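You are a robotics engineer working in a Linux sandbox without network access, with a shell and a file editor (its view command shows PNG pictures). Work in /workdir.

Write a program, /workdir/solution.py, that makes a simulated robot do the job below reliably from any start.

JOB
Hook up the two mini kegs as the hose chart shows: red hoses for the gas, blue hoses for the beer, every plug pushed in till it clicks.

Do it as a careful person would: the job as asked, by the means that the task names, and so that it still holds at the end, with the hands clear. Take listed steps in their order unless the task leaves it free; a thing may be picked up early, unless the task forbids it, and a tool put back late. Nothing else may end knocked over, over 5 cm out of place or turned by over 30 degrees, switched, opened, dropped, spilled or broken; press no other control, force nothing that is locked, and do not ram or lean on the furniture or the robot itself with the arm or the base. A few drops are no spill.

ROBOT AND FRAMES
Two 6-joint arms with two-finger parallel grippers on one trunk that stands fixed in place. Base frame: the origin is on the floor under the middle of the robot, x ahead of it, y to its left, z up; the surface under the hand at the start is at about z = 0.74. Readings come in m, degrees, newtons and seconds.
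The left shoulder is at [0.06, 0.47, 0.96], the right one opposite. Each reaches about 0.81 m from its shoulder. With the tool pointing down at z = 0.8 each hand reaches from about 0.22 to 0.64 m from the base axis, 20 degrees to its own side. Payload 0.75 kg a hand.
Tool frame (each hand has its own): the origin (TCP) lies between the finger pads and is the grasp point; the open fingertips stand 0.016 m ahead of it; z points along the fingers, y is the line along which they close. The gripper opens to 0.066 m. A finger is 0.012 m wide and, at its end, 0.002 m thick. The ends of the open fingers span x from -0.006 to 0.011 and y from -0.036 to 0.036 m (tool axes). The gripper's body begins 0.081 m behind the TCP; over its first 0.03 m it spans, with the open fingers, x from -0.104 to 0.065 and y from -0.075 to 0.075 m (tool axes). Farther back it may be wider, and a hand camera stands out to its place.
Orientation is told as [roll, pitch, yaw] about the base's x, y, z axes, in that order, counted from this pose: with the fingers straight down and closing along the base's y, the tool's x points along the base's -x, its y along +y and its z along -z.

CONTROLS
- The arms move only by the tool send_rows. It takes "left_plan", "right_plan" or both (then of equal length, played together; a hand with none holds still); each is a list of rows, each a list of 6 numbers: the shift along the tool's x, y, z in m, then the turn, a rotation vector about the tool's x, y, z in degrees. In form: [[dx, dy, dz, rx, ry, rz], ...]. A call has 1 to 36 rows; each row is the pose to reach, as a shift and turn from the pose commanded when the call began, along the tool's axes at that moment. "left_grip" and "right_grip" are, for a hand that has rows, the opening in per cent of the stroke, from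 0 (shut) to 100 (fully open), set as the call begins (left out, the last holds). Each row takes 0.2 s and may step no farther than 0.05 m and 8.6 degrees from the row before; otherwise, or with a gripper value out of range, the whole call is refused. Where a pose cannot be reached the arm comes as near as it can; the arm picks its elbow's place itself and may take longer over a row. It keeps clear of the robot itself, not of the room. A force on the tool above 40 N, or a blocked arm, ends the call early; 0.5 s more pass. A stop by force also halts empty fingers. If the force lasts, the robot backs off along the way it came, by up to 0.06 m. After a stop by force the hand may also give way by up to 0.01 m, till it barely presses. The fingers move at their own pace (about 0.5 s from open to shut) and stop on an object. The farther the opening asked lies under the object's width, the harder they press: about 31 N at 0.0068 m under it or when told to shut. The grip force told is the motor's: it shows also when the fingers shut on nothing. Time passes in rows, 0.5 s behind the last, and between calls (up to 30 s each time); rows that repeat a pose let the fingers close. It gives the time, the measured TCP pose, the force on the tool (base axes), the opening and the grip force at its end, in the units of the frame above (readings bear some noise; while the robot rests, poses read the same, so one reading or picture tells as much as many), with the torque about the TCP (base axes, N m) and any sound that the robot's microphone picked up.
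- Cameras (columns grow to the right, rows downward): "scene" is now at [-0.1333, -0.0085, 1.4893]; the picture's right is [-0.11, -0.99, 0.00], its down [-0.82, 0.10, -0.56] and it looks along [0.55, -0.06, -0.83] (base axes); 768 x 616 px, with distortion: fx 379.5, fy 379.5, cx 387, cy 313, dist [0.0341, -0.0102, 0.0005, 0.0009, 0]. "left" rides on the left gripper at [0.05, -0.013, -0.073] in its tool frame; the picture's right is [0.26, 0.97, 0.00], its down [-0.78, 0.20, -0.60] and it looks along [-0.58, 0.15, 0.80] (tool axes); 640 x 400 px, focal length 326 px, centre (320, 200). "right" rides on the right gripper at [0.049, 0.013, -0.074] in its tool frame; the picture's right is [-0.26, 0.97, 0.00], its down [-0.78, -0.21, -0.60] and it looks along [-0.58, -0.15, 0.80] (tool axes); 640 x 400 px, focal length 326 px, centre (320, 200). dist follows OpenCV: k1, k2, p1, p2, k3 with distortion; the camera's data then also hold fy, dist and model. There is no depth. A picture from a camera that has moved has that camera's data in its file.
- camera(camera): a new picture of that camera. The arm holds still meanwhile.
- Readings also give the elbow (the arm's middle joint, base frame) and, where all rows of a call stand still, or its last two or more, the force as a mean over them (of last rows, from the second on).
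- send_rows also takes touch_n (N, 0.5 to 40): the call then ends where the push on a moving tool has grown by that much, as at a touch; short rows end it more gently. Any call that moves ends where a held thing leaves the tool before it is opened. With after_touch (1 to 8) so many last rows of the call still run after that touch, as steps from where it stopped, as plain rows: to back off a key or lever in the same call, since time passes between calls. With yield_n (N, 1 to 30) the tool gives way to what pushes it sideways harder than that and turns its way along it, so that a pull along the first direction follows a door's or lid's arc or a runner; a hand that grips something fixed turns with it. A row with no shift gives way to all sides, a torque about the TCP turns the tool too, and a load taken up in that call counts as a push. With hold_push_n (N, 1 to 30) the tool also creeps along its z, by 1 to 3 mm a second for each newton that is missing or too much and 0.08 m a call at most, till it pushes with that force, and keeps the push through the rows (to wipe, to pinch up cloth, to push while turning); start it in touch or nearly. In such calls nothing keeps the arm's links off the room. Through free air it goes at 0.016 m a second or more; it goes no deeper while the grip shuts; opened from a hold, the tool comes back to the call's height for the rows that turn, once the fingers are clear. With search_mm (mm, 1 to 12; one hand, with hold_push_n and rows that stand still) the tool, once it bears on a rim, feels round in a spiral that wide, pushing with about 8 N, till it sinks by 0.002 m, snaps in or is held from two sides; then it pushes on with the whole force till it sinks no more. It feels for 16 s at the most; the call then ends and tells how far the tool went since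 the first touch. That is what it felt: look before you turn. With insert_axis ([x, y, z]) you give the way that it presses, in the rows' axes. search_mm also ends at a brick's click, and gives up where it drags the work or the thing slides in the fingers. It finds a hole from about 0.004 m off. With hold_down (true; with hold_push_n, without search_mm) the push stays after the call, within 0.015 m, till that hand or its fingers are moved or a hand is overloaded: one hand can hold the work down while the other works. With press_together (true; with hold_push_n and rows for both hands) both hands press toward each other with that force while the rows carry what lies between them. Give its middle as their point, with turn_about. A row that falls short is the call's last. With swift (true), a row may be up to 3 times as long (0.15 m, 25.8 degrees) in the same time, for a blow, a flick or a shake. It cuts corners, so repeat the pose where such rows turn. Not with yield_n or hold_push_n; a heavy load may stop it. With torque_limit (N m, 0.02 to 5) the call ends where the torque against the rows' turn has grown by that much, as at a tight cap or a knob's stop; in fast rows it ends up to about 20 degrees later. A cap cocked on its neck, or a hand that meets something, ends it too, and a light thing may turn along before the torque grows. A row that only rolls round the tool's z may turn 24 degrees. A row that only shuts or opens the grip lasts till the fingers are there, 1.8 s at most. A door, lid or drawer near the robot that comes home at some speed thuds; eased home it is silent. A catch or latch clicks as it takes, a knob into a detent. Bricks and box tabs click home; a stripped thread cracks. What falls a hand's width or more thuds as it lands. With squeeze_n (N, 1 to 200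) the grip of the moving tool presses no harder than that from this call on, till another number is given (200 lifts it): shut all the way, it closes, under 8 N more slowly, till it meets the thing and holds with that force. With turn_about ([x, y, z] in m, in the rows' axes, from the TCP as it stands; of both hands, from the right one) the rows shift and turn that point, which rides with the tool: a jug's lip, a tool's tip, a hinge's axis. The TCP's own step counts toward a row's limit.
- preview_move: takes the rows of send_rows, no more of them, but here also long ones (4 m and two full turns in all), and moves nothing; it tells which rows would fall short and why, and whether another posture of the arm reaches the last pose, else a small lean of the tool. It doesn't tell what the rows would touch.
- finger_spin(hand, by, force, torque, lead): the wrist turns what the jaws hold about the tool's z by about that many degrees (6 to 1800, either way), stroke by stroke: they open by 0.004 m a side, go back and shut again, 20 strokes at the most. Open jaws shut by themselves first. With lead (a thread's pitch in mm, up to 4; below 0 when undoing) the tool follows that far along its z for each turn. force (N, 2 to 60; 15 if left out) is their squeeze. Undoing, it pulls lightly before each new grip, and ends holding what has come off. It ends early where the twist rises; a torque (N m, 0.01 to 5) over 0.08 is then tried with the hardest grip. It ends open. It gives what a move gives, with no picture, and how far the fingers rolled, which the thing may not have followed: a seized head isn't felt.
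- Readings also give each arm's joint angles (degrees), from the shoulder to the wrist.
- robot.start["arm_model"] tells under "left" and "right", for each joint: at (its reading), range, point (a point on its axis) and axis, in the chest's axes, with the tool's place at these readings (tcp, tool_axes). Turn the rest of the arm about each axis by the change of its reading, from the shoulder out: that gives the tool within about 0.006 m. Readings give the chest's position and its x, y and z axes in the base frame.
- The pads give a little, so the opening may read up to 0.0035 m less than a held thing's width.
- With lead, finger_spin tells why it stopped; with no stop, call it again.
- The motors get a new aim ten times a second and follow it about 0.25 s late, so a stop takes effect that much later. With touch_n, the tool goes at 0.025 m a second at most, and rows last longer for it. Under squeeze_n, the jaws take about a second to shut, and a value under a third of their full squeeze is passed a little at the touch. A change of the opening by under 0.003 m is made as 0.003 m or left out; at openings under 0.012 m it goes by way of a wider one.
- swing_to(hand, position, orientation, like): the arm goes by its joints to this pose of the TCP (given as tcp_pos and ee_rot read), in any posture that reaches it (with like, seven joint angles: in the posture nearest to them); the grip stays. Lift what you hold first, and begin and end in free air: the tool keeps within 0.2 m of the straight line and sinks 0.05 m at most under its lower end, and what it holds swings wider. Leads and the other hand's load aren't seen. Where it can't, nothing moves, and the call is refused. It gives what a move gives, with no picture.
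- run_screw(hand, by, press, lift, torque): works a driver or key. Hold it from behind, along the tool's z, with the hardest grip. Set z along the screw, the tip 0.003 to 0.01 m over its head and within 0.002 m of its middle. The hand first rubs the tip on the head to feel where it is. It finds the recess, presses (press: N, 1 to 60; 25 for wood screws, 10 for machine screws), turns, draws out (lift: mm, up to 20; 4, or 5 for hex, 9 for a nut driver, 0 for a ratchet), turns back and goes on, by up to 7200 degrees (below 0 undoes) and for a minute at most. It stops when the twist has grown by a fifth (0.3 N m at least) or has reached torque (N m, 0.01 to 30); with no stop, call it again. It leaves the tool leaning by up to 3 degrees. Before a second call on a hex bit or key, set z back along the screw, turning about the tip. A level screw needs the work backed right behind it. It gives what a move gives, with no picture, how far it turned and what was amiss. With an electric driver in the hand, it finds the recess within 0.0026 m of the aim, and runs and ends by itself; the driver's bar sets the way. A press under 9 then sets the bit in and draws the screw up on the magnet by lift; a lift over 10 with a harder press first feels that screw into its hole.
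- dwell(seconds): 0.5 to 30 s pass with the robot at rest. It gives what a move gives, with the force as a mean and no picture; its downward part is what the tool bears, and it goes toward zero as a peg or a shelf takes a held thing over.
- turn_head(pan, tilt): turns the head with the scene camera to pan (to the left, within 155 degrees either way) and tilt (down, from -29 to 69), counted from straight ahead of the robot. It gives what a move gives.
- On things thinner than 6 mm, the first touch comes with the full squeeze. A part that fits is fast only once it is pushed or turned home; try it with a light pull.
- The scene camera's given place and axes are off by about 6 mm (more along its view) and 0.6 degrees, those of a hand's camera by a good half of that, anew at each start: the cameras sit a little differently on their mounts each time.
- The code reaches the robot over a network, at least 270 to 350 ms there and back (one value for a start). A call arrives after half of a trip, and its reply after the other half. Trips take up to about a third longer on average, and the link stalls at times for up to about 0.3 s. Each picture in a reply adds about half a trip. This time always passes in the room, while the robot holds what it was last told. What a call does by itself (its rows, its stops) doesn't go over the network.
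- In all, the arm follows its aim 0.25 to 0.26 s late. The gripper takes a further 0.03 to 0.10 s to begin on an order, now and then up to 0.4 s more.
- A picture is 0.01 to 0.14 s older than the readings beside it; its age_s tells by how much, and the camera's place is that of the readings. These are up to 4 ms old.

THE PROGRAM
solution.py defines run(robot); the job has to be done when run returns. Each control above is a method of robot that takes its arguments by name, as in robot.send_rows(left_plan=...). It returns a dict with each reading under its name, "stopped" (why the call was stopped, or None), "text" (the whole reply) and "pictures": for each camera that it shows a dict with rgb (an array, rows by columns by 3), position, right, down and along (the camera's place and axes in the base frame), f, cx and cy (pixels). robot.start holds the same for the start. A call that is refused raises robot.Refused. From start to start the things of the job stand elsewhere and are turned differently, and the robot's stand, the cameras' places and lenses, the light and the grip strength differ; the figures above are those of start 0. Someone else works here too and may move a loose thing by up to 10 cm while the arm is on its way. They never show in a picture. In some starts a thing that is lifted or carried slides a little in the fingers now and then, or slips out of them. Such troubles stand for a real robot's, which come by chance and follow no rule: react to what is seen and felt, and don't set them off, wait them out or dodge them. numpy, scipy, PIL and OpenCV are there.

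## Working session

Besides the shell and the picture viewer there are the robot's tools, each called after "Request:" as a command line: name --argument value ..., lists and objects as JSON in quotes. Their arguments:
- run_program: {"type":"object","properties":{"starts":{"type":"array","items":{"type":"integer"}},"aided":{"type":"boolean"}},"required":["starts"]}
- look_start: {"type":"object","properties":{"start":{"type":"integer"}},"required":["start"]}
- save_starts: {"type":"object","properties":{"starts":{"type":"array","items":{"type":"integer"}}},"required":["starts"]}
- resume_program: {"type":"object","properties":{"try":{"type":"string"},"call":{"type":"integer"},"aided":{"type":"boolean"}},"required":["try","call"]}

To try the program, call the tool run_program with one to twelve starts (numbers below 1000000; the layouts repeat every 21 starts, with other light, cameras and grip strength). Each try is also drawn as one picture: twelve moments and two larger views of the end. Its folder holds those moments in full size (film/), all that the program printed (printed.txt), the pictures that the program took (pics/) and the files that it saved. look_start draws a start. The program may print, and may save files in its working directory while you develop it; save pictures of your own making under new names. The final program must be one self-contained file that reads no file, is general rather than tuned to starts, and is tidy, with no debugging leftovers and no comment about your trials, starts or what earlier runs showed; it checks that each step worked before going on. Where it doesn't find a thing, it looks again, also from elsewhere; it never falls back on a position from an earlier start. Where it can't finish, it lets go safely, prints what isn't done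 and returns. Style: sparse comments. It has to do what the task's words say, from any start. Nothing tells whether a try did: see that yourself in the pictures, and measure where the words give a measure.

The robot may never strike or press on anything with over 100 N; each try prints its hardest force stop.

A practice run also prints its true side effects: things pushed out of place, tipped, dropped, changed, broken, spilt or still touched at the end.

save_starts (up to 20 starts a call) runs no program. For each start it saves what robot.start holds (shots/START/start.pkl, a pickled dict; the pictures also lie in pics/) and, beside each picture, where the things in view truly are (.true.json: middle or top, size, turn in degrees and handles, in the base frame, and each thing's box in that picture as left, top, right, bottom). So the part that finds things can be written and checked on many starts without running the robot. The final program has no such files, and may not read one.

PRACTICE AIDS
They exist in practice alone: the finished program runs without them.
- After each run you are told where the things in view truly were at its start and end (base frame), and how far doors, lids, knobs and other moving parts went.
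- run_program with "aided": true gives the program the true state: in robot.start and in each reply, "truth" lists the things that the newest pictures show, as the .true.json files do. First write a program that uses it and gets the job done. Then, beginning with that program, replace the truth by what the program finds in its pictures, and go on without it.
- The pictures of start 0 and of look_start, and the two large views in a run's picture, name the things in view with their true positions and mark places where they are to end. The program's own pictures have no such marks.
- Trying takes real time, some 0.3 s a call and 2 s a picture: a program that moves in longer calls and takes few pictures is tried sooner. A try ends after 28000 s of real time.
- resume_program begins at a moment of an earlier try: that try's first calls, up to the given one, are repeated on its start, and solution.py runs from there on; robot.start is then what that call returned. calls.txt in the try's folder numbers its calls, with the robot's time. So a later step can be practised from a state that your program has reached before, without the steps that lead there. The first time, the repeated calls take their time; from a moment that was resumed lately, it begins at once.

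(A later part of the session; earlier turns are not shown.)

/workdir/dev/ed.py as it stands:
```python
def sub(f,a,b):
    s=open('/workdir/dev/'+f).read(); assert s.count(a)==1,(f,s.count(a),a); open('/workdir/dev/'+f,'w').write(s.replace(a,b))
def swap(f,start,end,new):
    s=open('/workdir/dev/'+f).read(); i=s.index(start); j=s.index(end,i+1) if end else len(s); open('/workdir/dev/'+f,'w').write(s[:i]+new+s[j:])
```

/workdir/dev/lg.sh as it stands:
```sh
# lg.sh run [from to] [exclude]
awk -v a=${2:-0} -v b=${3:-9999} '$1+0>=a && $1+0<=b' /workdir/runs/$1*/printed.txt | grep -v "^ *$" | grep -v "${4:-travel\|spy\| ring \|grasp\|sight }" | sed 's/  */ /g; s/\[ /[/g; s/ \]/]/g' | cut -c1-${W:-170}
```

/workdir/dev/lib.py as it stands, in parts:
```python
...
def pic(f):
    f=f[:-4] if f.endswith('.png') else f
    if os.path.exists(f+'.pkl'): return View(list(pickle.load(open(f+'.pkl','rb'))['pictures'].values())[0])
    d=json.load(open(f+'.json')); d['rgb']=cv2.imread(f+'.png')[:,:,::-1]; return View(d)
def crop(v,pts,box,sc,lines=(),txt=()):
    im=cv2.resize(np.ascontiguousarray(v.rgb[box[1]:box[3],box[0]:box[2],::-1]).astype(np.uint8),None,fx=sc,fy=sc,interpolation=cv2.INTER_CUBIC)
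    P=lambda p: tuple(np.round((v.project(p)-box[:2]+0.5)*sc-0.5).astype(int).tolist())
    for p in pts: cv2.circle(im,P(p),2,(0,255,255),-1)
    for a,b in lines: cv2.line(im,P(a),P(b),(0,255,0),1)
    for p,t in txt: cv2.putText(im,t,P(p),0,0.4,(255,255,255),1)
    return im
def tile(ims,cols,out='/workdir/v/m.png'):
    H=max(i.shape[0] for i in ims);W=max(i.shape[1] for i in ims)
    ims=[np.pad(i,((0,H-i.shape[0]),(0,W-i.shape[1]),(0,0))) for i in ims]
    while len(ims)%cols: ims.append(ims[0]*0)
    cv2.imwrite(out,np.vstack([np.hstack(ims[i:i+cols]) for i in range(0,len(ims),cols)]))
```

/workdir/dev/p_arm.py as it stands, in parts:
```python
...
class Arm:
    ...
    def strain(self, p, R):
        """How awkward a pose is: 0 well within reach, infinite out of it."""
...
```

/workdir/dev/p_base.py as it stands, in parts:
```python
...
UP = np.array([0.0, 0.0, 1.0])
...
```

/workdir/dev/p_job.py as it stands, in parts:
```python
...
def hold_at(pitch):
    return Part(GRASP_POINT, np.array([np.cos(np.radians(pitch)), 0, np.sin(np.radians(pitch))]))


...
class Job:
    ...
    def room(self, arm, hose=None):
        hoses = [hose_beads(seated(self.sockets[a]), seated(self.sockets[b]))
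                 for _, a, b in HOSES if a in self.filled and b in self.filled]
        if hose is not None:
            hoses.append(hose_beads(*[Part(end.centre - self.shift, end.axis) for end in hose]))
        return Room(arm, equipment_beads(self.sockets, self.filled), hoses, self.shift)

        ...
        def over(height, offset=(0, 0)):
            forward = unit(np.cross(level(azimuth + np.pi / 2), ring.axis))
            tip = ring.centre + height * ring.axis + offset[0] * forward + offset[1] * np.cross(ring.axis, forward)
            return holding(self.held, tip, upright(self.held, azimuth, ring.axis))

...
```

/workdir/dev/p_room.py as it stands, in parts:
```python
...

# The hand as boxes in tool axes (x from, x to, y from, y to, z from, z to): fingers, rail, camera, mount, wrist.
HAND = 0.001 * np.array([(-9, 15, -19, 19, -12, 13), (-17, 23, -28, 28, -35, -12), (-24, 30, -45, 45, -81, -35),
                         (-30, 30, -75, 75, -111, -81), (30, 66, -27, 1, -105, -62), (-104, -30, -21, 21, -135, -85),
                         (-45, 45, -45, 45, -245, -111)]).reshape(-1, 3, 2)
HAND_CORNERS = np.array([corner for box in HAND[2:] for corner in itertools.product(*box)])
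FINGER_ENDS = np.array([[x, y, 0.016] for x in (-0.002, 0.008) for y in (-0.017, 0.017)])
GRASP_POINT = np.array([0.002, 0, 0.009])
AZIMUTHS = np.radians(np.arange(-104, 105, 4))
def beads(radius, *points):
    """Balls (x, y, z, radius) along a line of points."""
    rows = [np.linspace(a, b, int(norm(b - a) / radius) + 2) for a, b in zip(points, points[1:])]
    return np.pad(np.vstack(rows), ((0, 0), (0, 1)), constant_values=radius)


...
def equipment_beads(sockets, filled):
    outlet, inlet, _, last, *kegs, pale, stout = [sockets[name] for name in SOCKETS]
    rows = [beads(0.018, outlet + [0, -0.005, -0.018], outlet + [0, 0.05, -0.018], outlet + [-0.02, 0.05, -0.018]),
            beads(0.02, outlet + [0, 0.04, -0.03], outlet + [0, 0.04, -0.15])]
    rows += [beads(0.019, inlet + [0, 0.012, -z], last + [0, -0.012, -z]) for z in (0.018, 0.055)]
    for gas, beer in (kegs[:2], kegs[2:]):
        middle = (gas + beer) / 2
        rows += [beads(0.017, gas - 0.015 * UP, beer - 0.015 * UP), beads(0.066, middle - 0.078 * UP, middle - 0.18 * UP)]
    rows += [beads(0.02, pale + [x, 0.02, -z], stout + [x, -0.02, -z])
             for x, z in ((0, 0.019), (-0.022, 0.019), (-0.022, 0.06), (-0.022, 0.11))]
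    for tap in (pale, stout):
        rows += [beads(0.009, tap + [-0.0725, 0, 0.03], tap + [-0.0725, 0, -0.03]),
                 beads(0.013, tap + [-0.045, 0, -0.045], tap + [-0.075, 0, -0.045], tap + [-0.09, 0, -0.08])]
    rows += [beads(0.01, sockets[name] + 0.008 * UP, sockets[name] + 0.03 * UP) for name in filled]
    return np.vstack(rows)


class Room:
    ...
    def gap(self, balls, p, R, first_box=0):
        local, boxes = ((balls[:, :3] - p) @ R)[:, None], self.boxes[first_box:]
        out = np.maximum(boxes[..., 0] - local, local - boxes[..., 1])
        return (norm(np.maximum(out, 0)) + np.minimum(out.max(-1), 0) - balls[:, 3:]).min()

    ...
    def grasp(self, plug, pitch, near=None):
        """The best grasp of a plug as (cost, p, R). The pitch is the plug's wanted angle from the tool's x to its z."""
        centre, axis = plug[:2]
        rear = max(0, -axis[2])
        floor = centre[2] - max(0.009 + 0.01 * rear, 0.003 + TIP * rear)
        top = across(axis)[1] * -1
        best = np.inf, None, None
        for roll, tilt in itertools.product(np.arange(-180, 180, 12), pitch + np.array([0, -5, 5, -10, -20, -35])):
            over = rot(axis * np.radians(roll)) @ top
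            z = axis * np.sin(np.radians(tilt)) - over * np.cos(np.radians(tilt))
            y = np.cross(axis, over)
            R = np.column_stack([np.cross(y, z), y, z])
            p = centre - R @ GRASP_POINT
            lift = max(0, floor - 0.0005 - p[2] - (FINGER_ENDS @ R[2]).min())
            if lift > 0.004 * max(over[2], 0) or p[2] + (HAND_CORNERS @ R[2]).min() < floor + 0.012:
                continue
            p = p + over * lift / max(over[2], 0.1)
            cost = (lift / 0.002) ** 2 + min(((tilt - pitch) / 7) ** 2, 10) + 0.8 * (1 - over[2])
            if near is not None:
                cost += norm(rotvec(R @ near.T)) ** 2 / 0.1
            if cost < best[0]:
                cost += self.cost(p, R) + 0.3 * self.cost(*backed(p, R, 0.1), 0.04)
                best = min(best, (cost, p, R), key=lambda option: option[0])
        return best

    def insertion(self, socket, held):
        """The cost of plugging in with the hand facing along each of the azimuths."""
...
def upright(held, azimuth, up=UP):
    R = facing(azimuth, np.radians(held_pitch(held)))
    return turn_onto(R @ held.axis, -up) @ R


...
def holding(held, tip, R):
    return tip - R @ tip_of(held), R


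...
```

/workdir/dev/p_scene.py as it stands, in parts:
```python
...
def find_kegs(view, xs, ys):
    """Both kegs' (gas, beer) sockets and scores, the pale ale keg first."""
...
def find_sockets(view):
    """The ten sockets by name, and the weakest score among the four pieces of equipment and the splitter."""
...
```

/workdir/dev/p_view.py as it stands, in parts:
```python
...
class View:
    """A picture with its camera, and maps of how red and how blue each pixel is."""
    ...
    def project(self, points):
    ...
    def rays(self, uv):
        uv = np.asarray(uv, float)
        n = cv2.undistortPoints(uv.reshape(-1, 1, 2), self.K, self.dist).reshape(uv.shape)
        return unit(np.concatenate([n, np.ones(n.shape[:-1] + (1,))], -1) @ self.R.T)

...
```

```bash
cd /workdir; tail -32 runs/027_start3/solution.py | head -5; grep -n "def run" -A25 runs/027_start3/solution.py | sed -n 1,40p; cat runs/027_start3/calls.txt | cut -c1-150
```

```text
    def real(self, tag, name, a):
        self.n += 1
        try: r = self.pack(getattr(self.robot, name)(**a))
        except self.Refused as e: r = str(e)
        return self.keep((tag, a, r))
1297:def run(robot):
1298-    job = Job(robot)
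1299-    for arm in job.arms:
1300-        job.calibrate(arm)
1301-        job.park(arm)
1302-    job.survey()
1303-    for hose in HOSES:
1304-        job.connect(*hose)
1305-    job.look('scene')  #D
1306-    missing = [name for name in SOCKETS if name not in job.filled]
1307-    print('Not plugged in: ' + ', '.join(missing) if missing else 'All five hoses are plugged in.')
1308:def run(robot):
1309-    job=Job(robot); L,Rr=job.arms
1310-    L.swing(PARK,TOOL_DOWN)
1311-    job.call('turn_head',pan=0,tilt=35)
1312-    cam=np.array(job.look('scene').pos)
1313-    p=np.array([0.27,0.02,1.2])
1314-    for k in (0,1,2):
1315-        ray=unit(p+[0,-0.09,0]-cam); z=unit(np.cross(UP,ray)); y=ray
1316-        R=np.column_stack([np.cross(y,z),y,z])
1317-        if k==1: R=R@rot([0,0,np.pi/2])
1318-        if k==2: R=R@rot([0,0,-np.pi/2])
1319-        if (R@[1,0,0])[2]>0.3 and k==0: R=R@rot([0,0,np.pi])
1320-        try: Rr.swing(p,R)
1321-        except Exception as e: print(e); continue
1322-        Rr.send([Rr.aim]*3,25)
1323-        v=job.look('scene')
1324-        pickle.dump((Rr.pose,v),open(f'h{k}.pkl','wb')) if 0 else pickle.dump((Rr.pose,v.__dict__),open(f'h{k}.pkl','wb'))
1325-_run=run
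1326-
1327-
1328-import pickle, os, time
1329-class Tape:
1330-    """Development only: records replies, and replays an earlier try up to a call."""
1331-    def __init__(self, robot, old=None, upto=0):
1332-        self.robot, self.n, self.old = robot, 0, []
1333-        self.Refused = getattr(robot, 'Refused', KeyError)
--
1376:def run(robot):
1377-    np.set_printoptions(precision=4, suppress=True, linewidth=220, legacy='1.25')
1 1.9 s swing_to
2 3.6 s turn_head
3 4.0 s camera
4 7.6 s swing_to
5 9.3 s send_rows
6 9.6 s camera
7 12.0 s swing_to
8 13.5 s send_rows
9 13.8 s camera
10 17.5 s swing_to
11 19.0 s send_rows
12 19.3 s camera
```

```bash
cd /workdir; cat > dev/t19.py <<'E'
exec(open('/workdir/dev/lib.py').read())
exec(open('/workdir/dev/p_arm.py').read()); exec(open('/workdir/dev/p_room.py').read())
ims=[]
for k in range(3):
    (p,R),d=pickle.load(open(f'/workdir/runs/027_start3/h{k}.pkl','rb'))
    v=View.__new__(View); v.__dict__=d
    boxes=HAND.copy(); boxes[:,1]=np.sort(HAND[:,1]*-1)
    lines=[]
    for b in boxes:
        c=np.array(list(itertools.product(*b)))
        for i in range(8):
            for j in range(i):
                if (c[i]!=c[j]).sum()==1: lines.append((p+R@c[i],p+R@c[j]))
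    uv=v.project(np.array(lines).reshape(-1,3))
    lo=np.maximum(uv.min(0)-15,0).astype(int); hi=(uv.max(0)+15).astype(int)
    box=np.r_[lo,hi]
    sc=760/max(hi-lo)
    ims.append(crop(v,[],box,sc)); ims.append(crop(v,[p],box,sc,lines))
tile(ims,2)
E
python3 dev/t19.py
```

```text
(no output)
```

View /workdir/v/m.png

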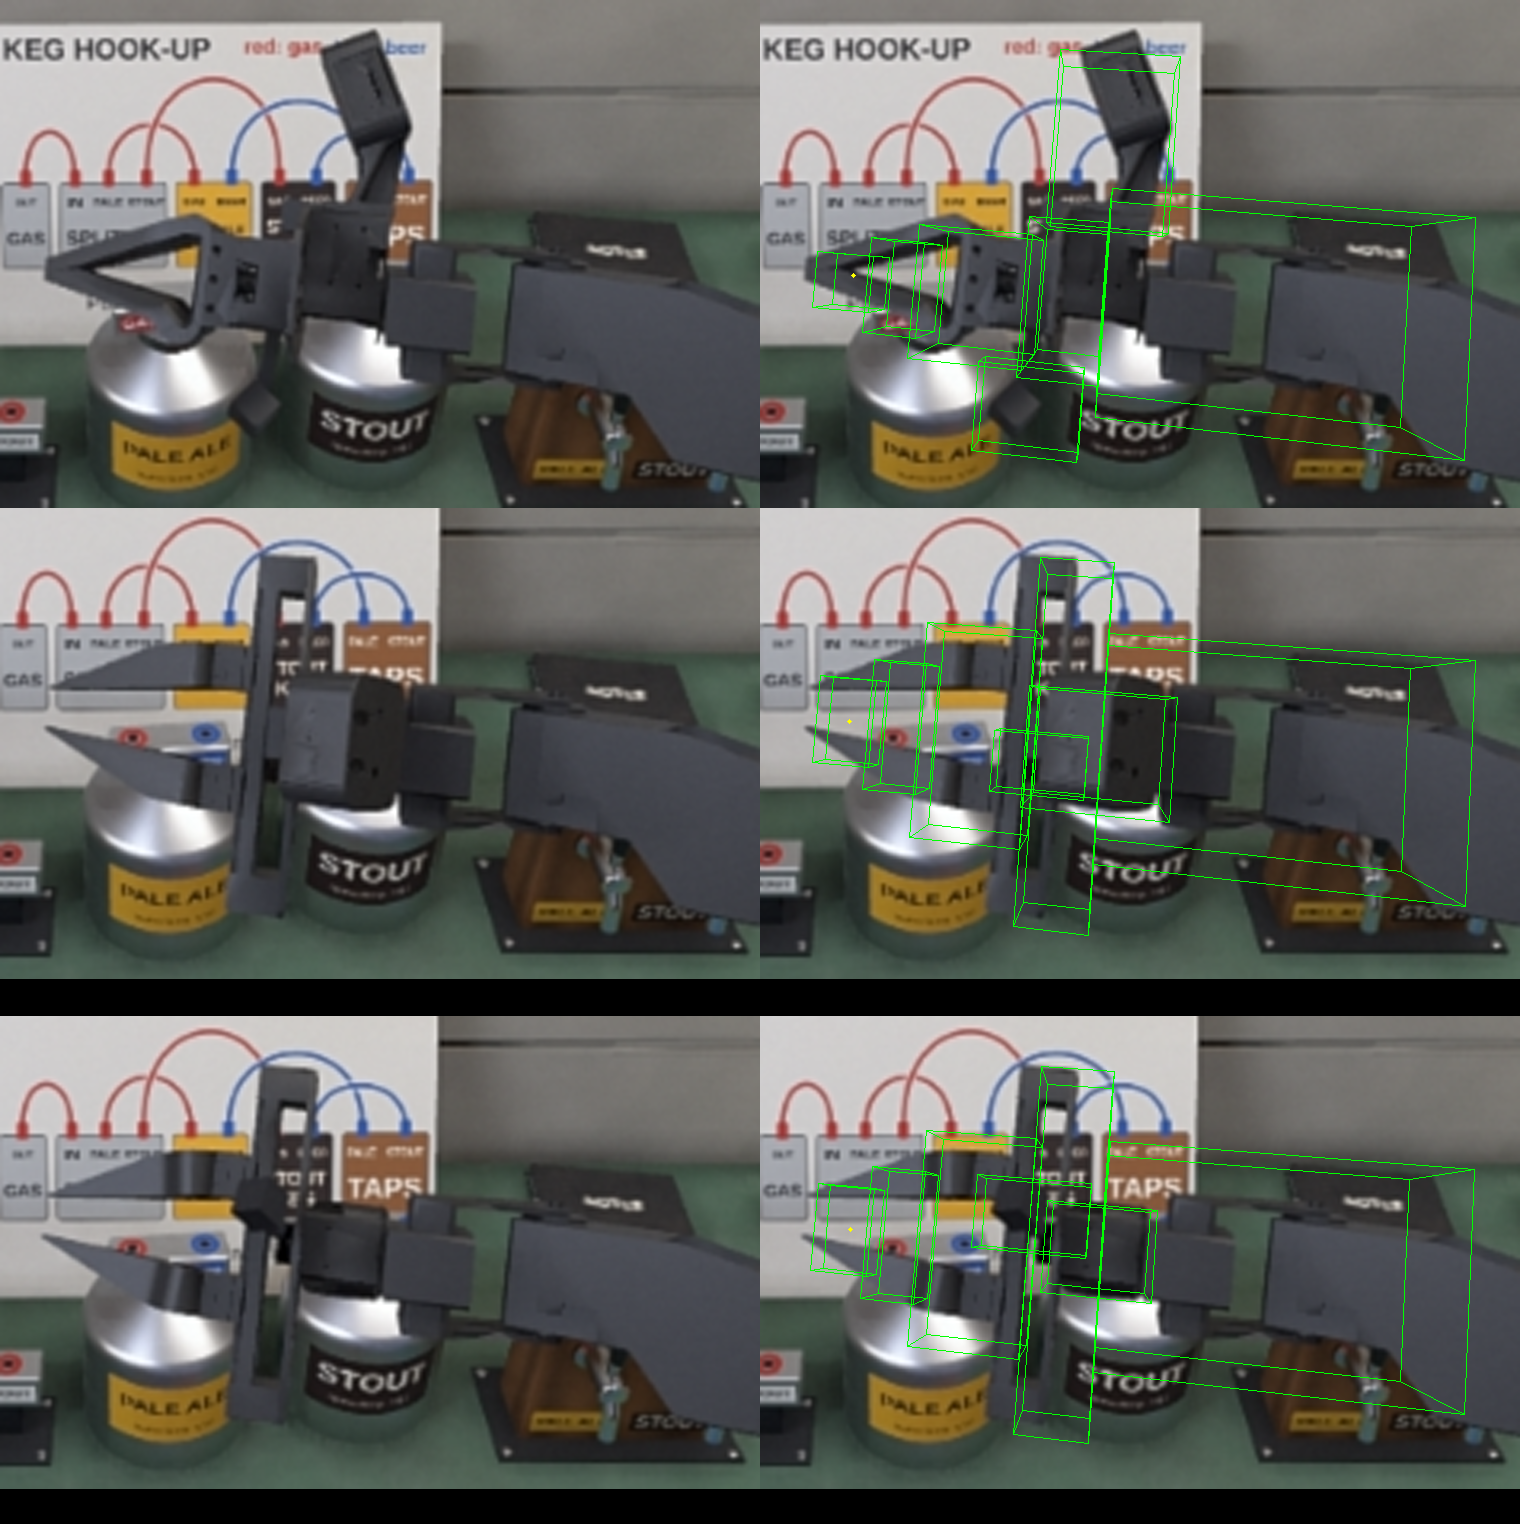

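```bash
cd /workdir; cat >> dev/t19.py <<'E'
(p,R),d=pickle.load(open(f'/workdir/runs/027_start3/h0.pkl','rb'))
v=View.__new__(View); v.__dict__=d
boxes=HAND.copy(); boxes[:,1]=np.sort(HAND[:,1]*-1)
c=np.array([p+R@np.array(x) for b in boxes for x in itertools.product(*b)])
uv=v.project(c); lo=np.maximum(uv.min(0)-15,0).astype(int); hi=(uv.max(0)+15).astype(int); sc=760/max(hi-lo)
print('y toward camera', (v.pos-p)@R)
near=np.sign(((v.pos-p)@R)[1])
def bp(px,y):
    r=v.rays((np.array(px,float)+.5)/sc-.5+lo)@R; o=(v.pos-p)@R
    return (o+r*(y-o[1])/r[1])*1000
for n,px,y in [('tip a',(47,260),.008),('tip b',(47,280),.008),('mount front out',(322,52),.021),('mount out',(378,32),.021),('mount back in',(410,128),.021),('mount front in',(352,148),.021),
  ('cam top',(255,382),-.006),('cam back',(280,402),-.006),('cam out',(258,432),-.006),('cam front',(232,410),-.006),('rail a',(275,240),.075),('rail b',(270,345),.075),('finger hump -',(195,215),.02),('finger hump +',(175,350),.03),('wrist a',(512,265),.035),('wrist b',(505,375),.035)]:
    print(n,bp(px,y*near).round(1))
E
python3 dev/t19.py; sh dev/lg.sh 026_start1 | tail -50
```

```text
y toward camera [-0.0124  0.5067 -0.1086]
tip a [-4.7  8.  19.9]
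tip b [ 4.1  8.  19. ]
mount front out [-103.4   21.   -94.3]
mount out [-113.3   21.  -117. ]
mount back in [ -73.5   21.  -133. ]
mount front in [ -63.4   21.  -109.9]
cam top [ 40.2  -6.  -75.7]
cam back [ 47.6  -6.  -87.3]
cam out [ 61.5  -6.  -78.7]
cam front [ 53.4  -6.  -66.6]
rail a [-21.1  75.  -84.1]
rail b [ 17.8  75.  -85.3]
finger hump - [-29.8  20.  -46.1]
finger hump + [ 27.  30. -44.]
wrist a [ -20.3   35.  -175. ]
wrist b [  22.6   35.  -174.9]
217 401 FIRST tap PALE right cost 3.136 [0.3 -0.422 0.75] [0.342 -0.9397 0.] crowd 0.0 spot [0.3301 -0.1819 0.756]
225 418 shut 16.4 [-0.9339 -2.8593 -1.0047]
227 420 held [0.2 1.3 9.6] pitch 38.8 side -0.0 0.835 0.016 [([0.309, -0.434, 0.807], 85)]
227 420 plant 0.0 [0.3301 -0.1819 0.756]
234 438 held [1.1 1.4 9.2] pitch 38.8 side -0.9 0.84 0.016 [([0.488, -0.431, 0.986], 2)]
234 438 rings [([-0.006, -0.011, -0.018], 0.95, 0.65), ([-0.032, 0.129, 0.001], 0.56, -10.41)]
235 438 insert tap PALE right cost 2.786 az 76.0
237 441 held [1.2 1.3 9.5] pitch 38.7 side -1.1 0.825 0.016 [([0.536, -0.447, 0.936], 2)]
239 445 held [1.3 1.2 9.5] pitch 39.2 side -0.7 0.799 0.016 [([0.538, -0.367, 0.918], 2)]
241 447 held [0.9 1.2 9.7] pitch 39.1 side -0.7 0.839 0.016 [([0.547, -0.355, 0.919], 1)]
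245 458 try [-1.2 0.] pre [-1.4 -1.1 1.9] end [-1.6 -0.7 -0.2] [0.5, 1.6, 14.3]
247 459 held [1.2 1.3 9.6] pitch 38.8 side -0.6 0.796 0.016 [([0.549, -0.358, 0.914], 1)]
247 459 depth 0.61
250 463 held [1.2 1.5 9.6] pitch 38.9 side -0.5 0.829 0.016 [([0.548, -0.359, 0.921], 1)]
254 474 try [-2.8 0.] pre [-2.3 0.6 0.1] end [-2.3 0.6 0.2] [1.7, 1.6, 15.0]
256 476 held [1.3 1.4 9.8] pitch 38.5 side -0.5 0.802 0.016 [([0.547, -0.357, 0.914], 1)]
256 476 depth 0.254
259 480 held [0.9 1.4 9.7] pitch 38.8 side -0.6 0.82 0.016 [([0.547, -0.354, 0.919], 2)]
263 491 try [0.4 0.] pre [0.2 0.6 -0.6] end [0.2 0.9 -8.3] [8.5, 2.7, 9.3]
265 492 held [0.8 1.2 9.7] pitch 38.7 side -0.5 0.685 0.016 [([0.548, -0.355, 0.905], 1)]
265 492 depth 8.549
266 492 lean [0.9 0.8 -0.1] hole [-0.2 0.4 -8.6]
268 501 heard snap
268 501 push 16 [0.5 0.2 -5.] [11.7, 3.8, 18.7]
268 501 SEATED tap PALE
274 514 free end [([0.29, -0.484], 1.3, 9.5), ([0.286, -0.088], 1.2, 7.2), ([0.278, -0.202], 1.2, 1.6), ([0.518, -0.394], 0.6, 8.2), ([0.54, -0.404], 0.6, 8.3)] [0.3301 -
274 514 SECOND pale keg BEER right cost 1.081 True [0.278 -0.202 0.75]
Trying again: a plug is not where it was
280 531 TROUBLE a plug is not where it was
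Traceback (most recent call last):
 File "solution.py", line 1286, in connect
 self.second_end(ends[ends[0] == todo[0]], todo[0])
 ~~~~~~~~~~~~~~~^^^^^^^^^^^^^^^^^^^^^^^^^^^^^^^^^^^
 File "solution.py", line 1256, in second_end
 self.pick(arm, plug, pitch_for(name), anchor)
 ~~~~~~~~~^^^^^^^^^^^^^^^^^^^^^^^^^^^^^^^^^^^^
 File "solution.py", line 1055, in pick
 raise Trouble('a plug is not where it was')
<run_path>.Trouble: a plug is not where it was
During handling of the above exception, another exception occurred:
Traceback (most recent call last):
 File "solution.py", line 1361, in run
 _run(Tape(robot, *RESUME))
 ~~~~^^^^^^^^^^^^^^^^^^^^^^
 File "solution.py", line 1304, in run
 job.connect(*hose)
 ~~~~~~~~~~~^^^^^^^
 File "solution.py", line 1291, in connect
RuntimeError
```

```bash
cd /workdir; cat dev/t15.py; cat dev/t14.py | head -30; sh dev/lg.sh 026_start0 | grep "hole\|try\|insert\|push\|shut\|FIRST\|SECOND\|depth" | cut -c1-120
```

```text
exec(open('lib.py').read()); exec(''.join(open(f).read() for f in ('p_arm.py','p_room.py','p_job.py')))
class Rb: n=0
r=Rb(); r.start=pickle.load(open('../shots/0/start.pkl','rb')); j=Job(r)
v=pic('../runs/022_start0/s_scene'); j.sockets=find_sockets(v)[0]; a=j.arms[1]
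AZ=np.arange(-80,101,10); print('             ',' '.join('%6d'%z for z in AZ))
for name,filled in (('tap PALE',[]),('tap STOUT',['tap PALE'])):
  j.filled=filled and {f:1 for f in filled} or {}; room=j.room(a)
  for pitch in (28,35,42,48):
    h=Part(USUAL_HOLD.centre,np.array([np.cos(np.radians(pitch)),0,np.sin(np.radians(pitch))]))
    P=[holding(h,j.sockets[name]-0.009*UP,upright(h,np.radians(z))) for z in AZ]
    print(name[:9].ljust(10),pitch,' '.join('%3d/%2s'%(room.gap(room.hard,*p,1)*1000,'x' if np.isinf(a.strain(*p)) else round(a.strain(*p))) for p in P))
exec(open('lib.py').read()); exec(''.join(open(f).read() for f in ('p_arm.py','p_room.py','p_job.py')))
class Rb: n=0
r=Rb(); r.start=pickle.load(open('../shots/0/start.pkl','rb')); j=Job(r)
for f in ('022_start0/s_scene','009_start12/s_scene'):
    v=pic('../runs/'+f); j.sockets=find_sockets(v)[0]; j.look=lambda c:v; j.filled={}
    def stop(*a): raise Trouble()
    j.pick=stop
    for col,*ends in HOSES:
        j.colour=col; t=time.time()
        try: j.first_end(ends)
        except Trouble as e: print(e,time.time()-t)
        for e in ends: j.filled[e]=True
 11 10 FIRST tap PALE right cost 3.026 [0.336 -0.438 0.75] [-0. -1. 0.] crowd 0.0 spot [0.3761 -0.1949 0.756]
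 19 28 shut 16.4 [-0.3768 -1.5416 -0.249]
 29 48 insert tap PALE right cost 8.453 az 72.0
 39 67 try [-1.2 0.] pre [-1.1 0.5 1.] end [-0.5 0.6 -8.3] [4.4, 3.7, 7.4]
 41 69 depth 8.094
 42 69 lean [0. 1.3 -0.1] hole [-0.5 0.1 -8.1]
 44 78 push 16 [-0. -0.3 -6.6] [5.7, 2.2, 16.3]
 50 90 SECOND pale keg BEER right cost 0.957 True [0.318 -0.19 0.75]
 61 109 shut 17.3 [-0.2717 -0.4571 0.1464]
 66 116 insert pale keg BEER right cost 0.089 az 16.0
 76 137 try [-1.2 0.] pre [-1.3 -0.2 2.4] end [-2.2 -0.5 -8.8] [0.0, -2.0, 7.9]
 78 139 depth 8.064
 79 139 lean [-2.4 -1.5 -0.1] hole [-0.8 0.2 -8.1]
 81 147 push 16 [-0. -0.5 -3.7] [7.8, 5.9, 16.0]
 83 149 lean [-1.5 -2.1 -0.1] hole [-0.1 -0.3 -9.7]
 85 158 push 18 [0.1 -2. -6.6] [11.0, 11.7, 19.9]
 91 170 FIRST tap STOUT right cost 2.881 [0.264 -0.342 0.75] [-0.1736 -0.9848 0.] crowd 0.0 spot [0.3761 -0.2749 0.756]
 99 185 shut 16.4 [-0.1908 0.1904 0.7505]
109 204 insert tap STOUT right cost 1.542 az 68.0
119 223 try [-1.2 0.] pre [-1.4 0.6 0.3] end [-0.1 0.5 -8.8] [5.0, 3.4, 7.4]
121 225 depth 8.413
122 225 lean [0.3 0.6 -0.] hole [0.1 0.3 -8.4]
124 234 push 16 [-0.4 -0.1 -6.] [1.2, 4.6, 13.7]
130 247 SECOND stout keg BEER right cost 1.092 True [0.304 -0.296 0.75]
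141 264 shut 16.7 [-0.2432 1.1083 -0.3987]
146 272 insert stout keg BEER right cost 0.732 az 8.0
156 293 try [-1.2 0.] pre [-0.4 -0.3 2.5] end [-2.4 -0.4 -7.1] [5.0, 1.5, 7.2]
158 294 depth 7.139
159 294 lean [-3.6 -0.8 -0.1] hole [-0.7 0.3 -7.2]
161 303 push 16 [-0.6 -0.3 -4.7] [5.6, 3.6, 14.2]
163 305 lean [-0. -1. 0.] hole [-0.3 0.4 -9.4]
165 313 push 18 [-0.1 -2.5 -5.4] [2.8, 1.2, 15.9]
171 325 FIRST pale keg GAS right cost 1.804 [0.276 -0.1 0.75] [-0. -1. 0.] crowd 0.0 spot [0.4429 0.1914 0.756]
179 341 shut 16.4 [-0.39 0.6385 1.3661]
186 353 insert pale keg GAS right cost 0.822 az 16.0
196 373 try [-1.2 0.] pre [-1.9 0.2 -0.3] end [-2.1 -0.3 -8.5] [6.0, 8.0, 9.0]
198 375 depth 8.352
199 375 lean [-0.9 -1.1 -0.] hole [-1.7 0.2 -8.4]
201 384 push 16 [0.6 -0.8 -4.2] [7.3, 7.0, 14.3]
203 386 lean [0. -1.2 0.] hole [-2.2 -0. -11.7]
205 395 push 18 [-0. -0.5 -4.2] [8.5, 6.8, 17.1]
211 408 SECOND splitter PALE left cost 1.158 True [0.398 0.168 0.75]
222 425 shut 17.5 [-2.8363 -0.7671 -0.0464]
227 432 insert splitter PALE left cost 0.129 az -4.0
237 451 try [-1.2 0.] pre [-0.8 -1. 1.8] end [-1.6 0.6 -7.3] [-2.4, 0.7, 10.3]
239 453 depth 7.374
240 453 lean [-1.2 1.7 -0.] hole [-0.8 -0.6 -7.4]
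242 461 push 16 [0.3 0.7 -4.6] [1.3, -0.7, 13.8]
244 463 lean [-0.7 0.4 -0.] hole [-0.7 -0. -12.6]
246 472 push 18 [0.4 0.7 -3.3] [1.9, -1.5, 18.2]
252 484 FIRST splitter STOUT left cost 2.324 [0.396 0.386 0.75] [0. 1. 0.] crowd 0.0 spot [0.4 -0.1564 0.756]
260 498 shut 16.6 [-0.711 0.3371 0.321]
265 507 insert splitter STOUT left cost 0.698 az 4.0
275 527 try [-1.2 0.] pre [-2. -0.1 -0.1] end [-0.6 0.8 -8.1] [1.9, 1.1, 8.5]
277 529 depth 8.331
278 529 lean [0.4 1.1 0.] hole [-0.9 0. -8.4]
280 537 push 16 [0.6 1. -5.8] [8.5, -7.9, 15.8]
286 550 SECOND stout keg GAS right cost 1.203 True [0.348 -0.146 0.75]
297 567 shut 17.3 [-0.4067 0.2405 1.1917]
304 577 insert stout keg GAS right cost 0.106 az 8.0
314 598 try [-1.2 0.] pre [-1. -0.8 2.4] end [-2.8 0.1 -9.] [3.1, 1.4, 8.0]
316 599 depth 7.886
317 599 lean [-4.2 -0.6 -0.2] hole [-0.9 0.3 -7.9]
319 608 push 16 [-0.3 -0.4 -2.4] [1.8, -1.1, 13.9]
321 610 lean [-2.5 -0.9 -0.1] hole [0.4 -0.3 -8.]
323 618 push 18 [-0.9 0.6 -7.3] [6.9, 5.1, 15.2]
329 630 FIRST splitter IN left cost 1.667 [0.402 0.24 0.75] [0. 1. 0.] crowd 0.0 spot [0.3583 -0.0209 0.756]
337 644 shut 16.6 [-1.9884 -2.032 2.37]
347 662 insert splitter IN left cost 1.602 az 0.0
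357 682 try [-1.2 0.] pre [-1.1 -0.3 1.7] end [-0.9 0.2 -7.5] [3.5, -2.2, 6.7]
359 683 depth 8.098
360 683 lean [-1.3 1. -0.1] hole [-0.5 -0.2 -8.1]
362 692 push 16 [-0.1 0.5 -6.] [1.5, -2.5, 13.5]
368 704 SECOND regulator OUT left cost 1.383 True [0.324 0.018 0.75]
380 725 shut 17.3 [-0.881 -1.2436 0.555]
385 733 insert regulator OUT left cost 0.082 az 4.0
395 754 try [-1.2 0.] pre [-1.7 0. 1.] end [-3.2 -0.2 -7.3] [2.8, -1.0, 8.3]
397 756 depth 6.699
398 756 lean [-4.5 0.3 -0.3] hole [-0.7 -0.3 -6.7]
400 764 push 16 [-0.1 0.5 -2.4] [3.5, 0.0, 13.8]
402 766 lean [-1.2 0.6 -0.1] hole [-1. 0.3 -10.6]
404 775 push 18 [-0.2 1. -5.1] [6.0, -2.1, 16.8]
```

```bash
cd /workdir/dev; cp p_job.py old_job.py; cp p_room.py old_room.py; cat > /tmp/e.py <<'E'
exec(open('/workdir/dev/ed.py').read())
swap('p_room.py','# The hand as boxes','FINGER_ENDS','''# The hand as boxes in tool axes (x from, x to, y from, y to, z from, z to): fingers, rail, camera, mount, wrist.
HAND = 0.001 * np.array([(-9, 15, -19, 19, -12, 13), (-17, 23, -28, 28, -35, -12), (-28, 30, -45, 45, -81, -35),
                         (-23, 23, -75, 75, -105, -81), (23, 66, -27, 1, -100, -62), (-96, -23, -21, 21, -135, -90),
                         (-105, -96, -21, 21, -125, -110), (-40, 40, -42, 42, -245, -105)]).reshape(-1, 3, 2)
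HAND_CORNERS = np.array([corner for box in HAND[2:] for corner in itertools.product(*box)])
''')
sub('p_room.py',"rows += [beads(0.009, tap + [-0.0725, 0, 0.03], tap + [-0.0725, 0, -0.03]),","rows += [beads(0.019, tap + [-0.0725, 0, 0.02], tap + [-0.0725, 0, -0.03]),")
sub('p_room.py',"(HAND_CORNERS @ R[2]).min() < floor + 0.012:","(HAND_CORNERS @ R[2]).min() < floor + 0.002:")
sub('p_room.py',"+ 0.8 * (1 - over[2])","+ 0.8 * (1 - over[2]) + 3 * R[2, 1] ** 2")
E
python3 /tmp/e.py; cat > t15.py <<'E'
exec(open('lib.py').read()); exec(''.join(open(f).read() for f in ('p_arm.py','p_room.py','p_job.py')))
class Rb: n=0
r=Rb(); r.start=pickle.load(open('../shots/0/start.pkl','rb')); j=Job(r)
v=pic('../runs/022_start0/s_scene'); S=find_sockets(v)[0]; a=j.arms[1]; print(S['tap PALE'])
AZ=np.arange(0,105,8); print('             ',' '.join('%6d'%z for z in AZ))
for off in ([0,0,0],[-.05,.075,0],[0,-0.05,0],[-.05,-.05,0],[0,.15,0]):
 j.sockets={k:x+off for k,x in S.items()}; print(off)
 for name,filled in (('tap PALE',[]),('tap STOUT',['tap PALE'])):
  j.filled=filled and {f:1 for f in filled} or {}; room=j.room(a)
  for pitch in (30,36,42):
    h=hold_at(pitch)
    P=[holding(h,j.sockets[name]-0.009*UP,upright(h,np.radians(z))) for z in AZ]
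    c=room.insertion(j.sockets[name],h)
    print(name[:9].ljust(10),pitch,' '.join('%3d/%2s'%(room.gap(room.hard,*p,1)*1000,'x' if np.isinf(a.strain(*p)) else round(a.strain(*p))) for p in P), 'best %d %.1f'%(np.degrees(AZIMUTHS[c.argmin()]),c.min()))
E
python3 t15.py
```

```text
[ 0.581 -0.354  0.892]
                   0      8     16     24     32     40     48     56     64     72     80     88     96    104
[0, 0, 0]
tap PALE   30 -11/ 1 -11/ 1 -13/ 2 -14/ 1 -17/ 0 -17/ 0 -20/ 0 -30/ 0 -15/ 0  -1/ 0   0/ 0   0/ 0   0/ 0  -1/ 0 best 80 12.6
tap PALE   36  -7/ 2  -6/ x  -6/ x  -8/ 2 -11/ 0 -14/ 0 -20/ 0 -20/ 0 -15/ 0  -1/ 0   8/ 0   8/ 0   8/ 0   8/ 0 best 80 5.0
tap PALE   42  -2/ 2  -2/ x  -1/ x  -3/ 2  -6/ 0 -10/ 0 -11/ 0 -12/ 0 -13/ 0  -1/ 0  11/ 0  17/ 0  17/ 0  16/ 0 best 92 1.4
tap STOUT  30 -11/ 1 -11/ 1 -13/ 1 -14/ 0 -17/ 0 -17/ 0  -9/ 0  -1/ 0   6/ 0  10/ 0  10/ 0  11/ 0  11/ 0  11/ 1 best 88 3.9
tap STOUT  36  -7/ x  -6/ x  -6/ 2  -8/ 0 -11/ 0 -14/ 0  -9/ 0   0/ 0   7/ 0  13/ 0  13/ 0  14/ 0  14/ 0  14/ 1 best 72 2.5
tap STOUT  42  -2/ x  -2/ x  -1/ 2  -3/ 0  -6/ 0 -10/ 0  -6/ 0   1/ 0   9/ 0  16/ 0  16/ 0  17/ 0  17/ 0  17/ 1 best 72 1.4
[-0.05, 0.075, 0]
tap PALE   30 -11/ 0 -11/ 0 -13/ 1 -14/ x -17/ 1 -17/ 0 -20/ 0 -30/ 0 -15/ 0  -1/ 0   0/ 0   0/ 0   0/ 0  -1/ 0 best 80 12.5
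tap PALE   36  -7/ 0  -6/ 1  -6/ 3  -8/ x -11/ 2 -14/ 1 -20/ 0 -20/ 0 -15/ 0  -1/ 0   8/ 0   8/ 0   8/ 0   8/ 0 best 80 4.8
tap PALE   42  -2/ 0  -2/ 1  -1/ x  -3/ x  -6/ 2 -10/ 1 -11/ 0 -12/ 0 -13/ 0  -1/ 0  11/ 0  17/ 0  17/ 0  16/ 0 best 92 1.2
tap STOUT  30 -11/ 0 -11/ 1 -13/ 4 -14/ 0 -17/ 0 -17/ 0  -9/ 0  -1/ 0   6/ 0  10/ 0  10/ 0  11/ 0  11/ 0  11/ 0 best 92 3.7
tap STOUT  36  -7/ 1  -6/ 2  -6/ 3  -8/ 2 -11/ 0 -14/ 0  -9/ 0   0/ 0   7/ 0  13/ 0  13/ 0  14/ 0  14/ 0  14/ 0 best 88 2.3
tap STOUT  42  -2/ 2  -2/ x  -1/ x  -3/ 2  -6/ 1 -10/ 0  -6/ 0   1/ 0   9/ 0  16/ 0  16/ 0  17/ 0  17/ 0  17/ 0 best 72 1.2
[0, -0.05, 0]
tap PALE   30 -11/ 1 -11/ x -13/ 1 -14/ 0 -17/ 0 -17/ 0 -20/ 0 -30/ 0 -15/ 0  -1/ 0   0/ 0   0/ 0   0/ 0  -1/ 1 best 76 12.7
tap PALE   36  -7/ 3  -6/ x  -6/ 2  -8/ 1 -11/ 0 -14/ 0 -20/ 0 -20/ 0 -15/ 0  -1/ 0   8/ 0   8/ 0   8/ 0   8/ 0 best 80 5.1
tap PALE   42  -2/ 3  -2/ x  -1/ 3  -3/ 1  -6/ 0 -10/ 0 -11/ 0 -12/ 0 -13/ 0  -1/ 0  11/ 0  17/ 0  17/ 0  16/ 0 best 92 1.6
tap STOUT  30 -11/ x -11/ 1 -13/ 0 -14/ 0 -17/ 0 -17/ 0  -9/ 0  -1/ 0   6/ 0  10/ 0  10/ 0  11/ 0  11/ 0  11/ 3 best 68 4.1
tap STOUT  36  -7/ x  -6/ 2  -6/ 1  -8/ 0 -11/ 0 -14/ 0  -9/ 0   0/ 0   7/ 0  13/ 0  13/ 0  14/ 0  14/ 0  14/ 2 best 72 2.6
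tap STOUT  42  -2/ x  -2/ 2  -1/ 1  -3/ 0  -6/ 0 -10/ 0  -6/ 0   1/ 0   9/ 0  16/ 0  16/ 0  17/ 0  17/ 0  17/ 1 best 72 1.5
[-0.05, -0.05, 0]
tap PALE   30 -11/ 0 -11/ x -13/ 0 -14/ 0 -17/ 0 -17/ 0 -20/ 0 -30/ 0 -15/ 0  -1/ 0   0/ 0   0/ 0   0/ 0  -1/ 0 best 76 12.7
tap PALE   36  -7/ 2  -6/ x  -6/ 2  -8/ 1 -11/ 0 -14/ 0 -20/ 0 -20/ 0 -15/ 0  -1/ 0   8/ 0   8/ 0   8/ 0   8/ 0 best 80 5.1
tap PALE   42  -2/ x  -2/ x  -1/ x  -3/ 1  -6/ 0 -10/ 0 -11/ 0 -12/ 0 -13/ 0  -1/ 0  11/ 0  17/ 0  17/ 0  16/ 0 best 92 1.5
tap STOUT  30 -11/ x -11/ 0 -13/ 0 -14/ 0 -17/ 0 -17/ 0  -9/ 0  -1/ 0   6/ 0  10/ 0  10/ 0  11/ 0  11/ 0  11/ 0 best 88 4.0
tap STOUT  36  -7/ 4  -6/ 2  -6/ 0  -8/ 0 -11/ 0 -14/ 0  -9/ 0   0/ 0   7/ 0  13/ 0  13/ 0  14/ 0  14/ 0  14/ 0 best 72 2.6
tap STOUT  42  -2/ x  -2/ 3  -1/ 1  -3/ 0  -6/ 0 -10/ 0  -6/ 0   1/ 0   9/ 0  16/ 0  16/ 0  17/ 0  17/ 0  17/ 0 best 72 1.5
[0, 0.15, 0]
tap PALE   30 -11/ 0 -11/ 0 -13/ 1 -14/ 3 -17/ 2 -17/ 1 -20/ 0 -30/ 0 -15/ 0  -1/ 0   0/ 0   0/ 0   0/ 0  -1/ 0 best 80 12.4
tap PALE   36  -7/ 0  -6/ 0  -6/ 2  -8/ x -11/ x -14/ 2 -20/ 0 -20/ 0 -15/ 0  -1/ 0   8/ 0   8/ 0   8/ 0   8/ 0 best 80 4.7
tap PALE   42  -2/ 0  -2/ 0  -1/ 1  -3/ 3  -6/ 2 -10/ 1 -11/ 0 -12/ 0 -13/ 0  -1/ 0  11/ 0  17/ 0  17/ 0  16/ 1 best 92 1.1
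tap STOUT  30 -11/ 0 -11/ 1 -13/ 2 -14/ 2 -17/ 1 -17/ 0  -9/ 0  -1/ 0   6/ 0  10/ 0  10/ 0  11/ 0  11/ 0  11/ 0 best 92 3.5
tap STOUT  36  -7/ 0  -6/ 2  -6/ x  -8/ x -11/ 2 -14/ 0  -9/ 0   0/ 0   7/ 0  13/ 0  13/ 0  14/ 0  14/ 0  14/ 0 best 88 2.1
tap STOUT  42  -2/ 0  -2/ 2  -1/ x  -3/ x  -6/ 1 -10/ 0  -6/ 0   1/ 0   9/ 0  16/ 0  16/ 0  17/ 0  17/ 0  17/ 0 best 72 1.1
```

```bash
cd /workdir/dev; cat show.py; cat > t20.py <<'E'
exec(open('lib.py').read())
def tape(run):
    f=open(glob.glob('/workdir/runs/'+run+'*')[0]+'/tape.pkl','rb'); out=[]
    while True:
        try: out.append(pickle.load(f))
        except EOFError: return out
def V(e,c):
    p=e[2]['pictures'][c]; return View(dict(p,rgb=cv2.imdecode(p['rgb'],-1)))
if __name__=='__main__':
  T=tape(sys.argv[1]); S=None
  for n,e in enumerate(T):
    if e[0]=='camera' and e[1]['camera']=='scene':
        v=V(e,'scene')
        if S is None: S=find_sockets(v)[0]
        inlet,tap=S['splitter IN'],S['tap PALE']; t=time.time()
        k=find_kegs(v,(inlet[0]-0.13,inlet[0]+0.1),(tap[1]+0.04,inlet[1]-0.13))
        print(n,[((a-S[s+' keg GAS'])[:2].round(3).tolist(),(b-S[s+' keg BEER'])[:2].round(3).tolist(),round(float(c),2)) for (a,b,c),s in zip(k,('pale','stout'))],round(time.time()-t,1))
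E
python3 t20.py 026_start0; tail -5 ../runs/026_start0/printed.txt | cut -c1-100; ls ../runs/026_start0
```

```text
# show.py run cols scale call[@box] ... : montage of the pictures of those calls
import sys,glob,pickle,cv2,numpy as np
def tape(run):
    f=open(glob.glob('/workdir/runs/%s*'%run)[0]+'/tape.pkl','rb'); T=[]
    while True:
        try: T.append(pickle.load(f))
        except EOFError: return T
if __name__=='__main__':
    T=tape(sys.argv[1]); cols,sc=int(sys.argv[2]),float(sys.argv[3]); ims=[]
    for a in sys.argv[4:]:
        box=None
        if '@' in a: a,b=a.split('@'); box=[int(v) for v in b.split(',')]
        cam=None
        if a[-1] in 'sh': cam=a[-1]; a=a[:-1]
        lo,hi=(a.split('-')*2)[:2]
        for n in range(int(lo),min(int(hi)+1,len(T))):
            if T[n][0] not in ('camera','spy'): continue
            for k,p in T[n][2]['pictures'].items():
                if cam and (k=='scene')!=(cam=='s'): continue
                im=cv2.imdecode(p['rgb'],-1)[:,:,::-1]
                b=box or ((170,120,590,382) if k=='scene' else None)
                if b: im=im[b[1]:b[3],b[0]:b[2]]
                s=sc*(640/420 if k=='scene' and not box else 1)
                im=cv2.resize(im,None,fx=s,fy=s,interpolation=cv2.INTER_CUBIC if s>1 else cv2.INTER_AREA)
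                cv2.putText(im,str(n),(3,14),0,0.5,(0,255,255),1); ims.append(im)
    H=max(i.shape[0] for i in ims);W=max(i.shape[1] for i in ims)
    ims=[np.pad(i,((0,H-i.shape[0]),(0,W-i.shape[1]),(0,0))) for i in ims]
    while len(ims)%cols: ims.append(ims[0]*0)
    cv2.imwrite('/workdir/v/m.png',np.vstack([np.hstack(ims[i:i+cols]) for i in range(0,len(ims),cols)]))
10 [([0.0, 0.0], [0.0, 0.0], 0.68), ([0.0, 0.0], [0.0, 0.0], 0.65)] 0.0
11 [([0.0, 0.0], [0.0, 0.0], 0.69), ([0.003, 0.0], [0.003, 0.0], 0.65)] 0.0
50 [([0.0, 0.0], [0.0, 0.0], 0.68), ([0.0, 0.0], [0.0, 0.0], 0.65)] 0.0
51 [([0.0, 0.0], [0.0, 0.0], 0.68), ([0.003, 0.0], [0.003, 0.0], 0.65)] 0.0
91 [([0.0, 0.0], [0.0, 0.0], 0.72), ([0.003, 0.0], [0.003, 0.0], 0.64)] 0.0
130 [([0.0, 0.0], [0.0, 0.0], 0.71), ([0.0, 0.0], [0.0, 0.0], 0.65)] 0.0
131 [([0.0, 0.0], [0.0, 0.0], 0.71), ([0.0, 0.0], [0.0, 0.0], 0.64)] 0.0
171 [([0.0, 0.0], [0.0, 0.0], 0.71), ([0.003, 0.0], [0.003, 0.0], 0.66)] 0.0
211 [([0.029, 0.0], [0.025, -0.0], 0.73), ([0.003, 0.0], [0.003, 0.0], 0.66)] 0.0
212 [([0.029, 0.0], [0.025, -0.0], 0.73), ([0.003, 0.0], [0.003, 0.0], 0.67)] 0.0
252 [([0.029, 0.0], [0.025, -0.0], 0.73), ([0.003, 0.0], [0.003, 0.0], 0.66)] 0.0
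286 [([0.0, 0.0], [0.0, 0.0], 0.75), ([0.003, 0.0], [0.003, 0.0], 0.67)] 0.0
287 [([0.0, 0.0], [0.0, 0.0], 0.75), ([0.003, 0.0], [0.003, 0.0], 0.67)] 0.0
329 [([0.029, 0.0], [0.025, -0.0], 0.73), ([0.029, -0.005], [0.025, -0.007], 0.76)] 0.0
368 [([0.029, 0.0], [0.025, -0.0], 0.73), ([0.029, -0.005], [0.025, -0.007], 0.76)] 0.0
369 [([0.029, 0.0], [0.025, -0.0], 0.73), ([0.029, -0.005], [0.025, -0.007], 0.76)] 0.0
410 [([0.029, 0.0], [0.025, -0.0], 0.73), ([0.029, -0.005], [0.025, -0.007], 0.76)] 0.0




                                                                                                    
calls.txt
film
film.png
pics
printed.txt
solution.py
tape.pkl
```

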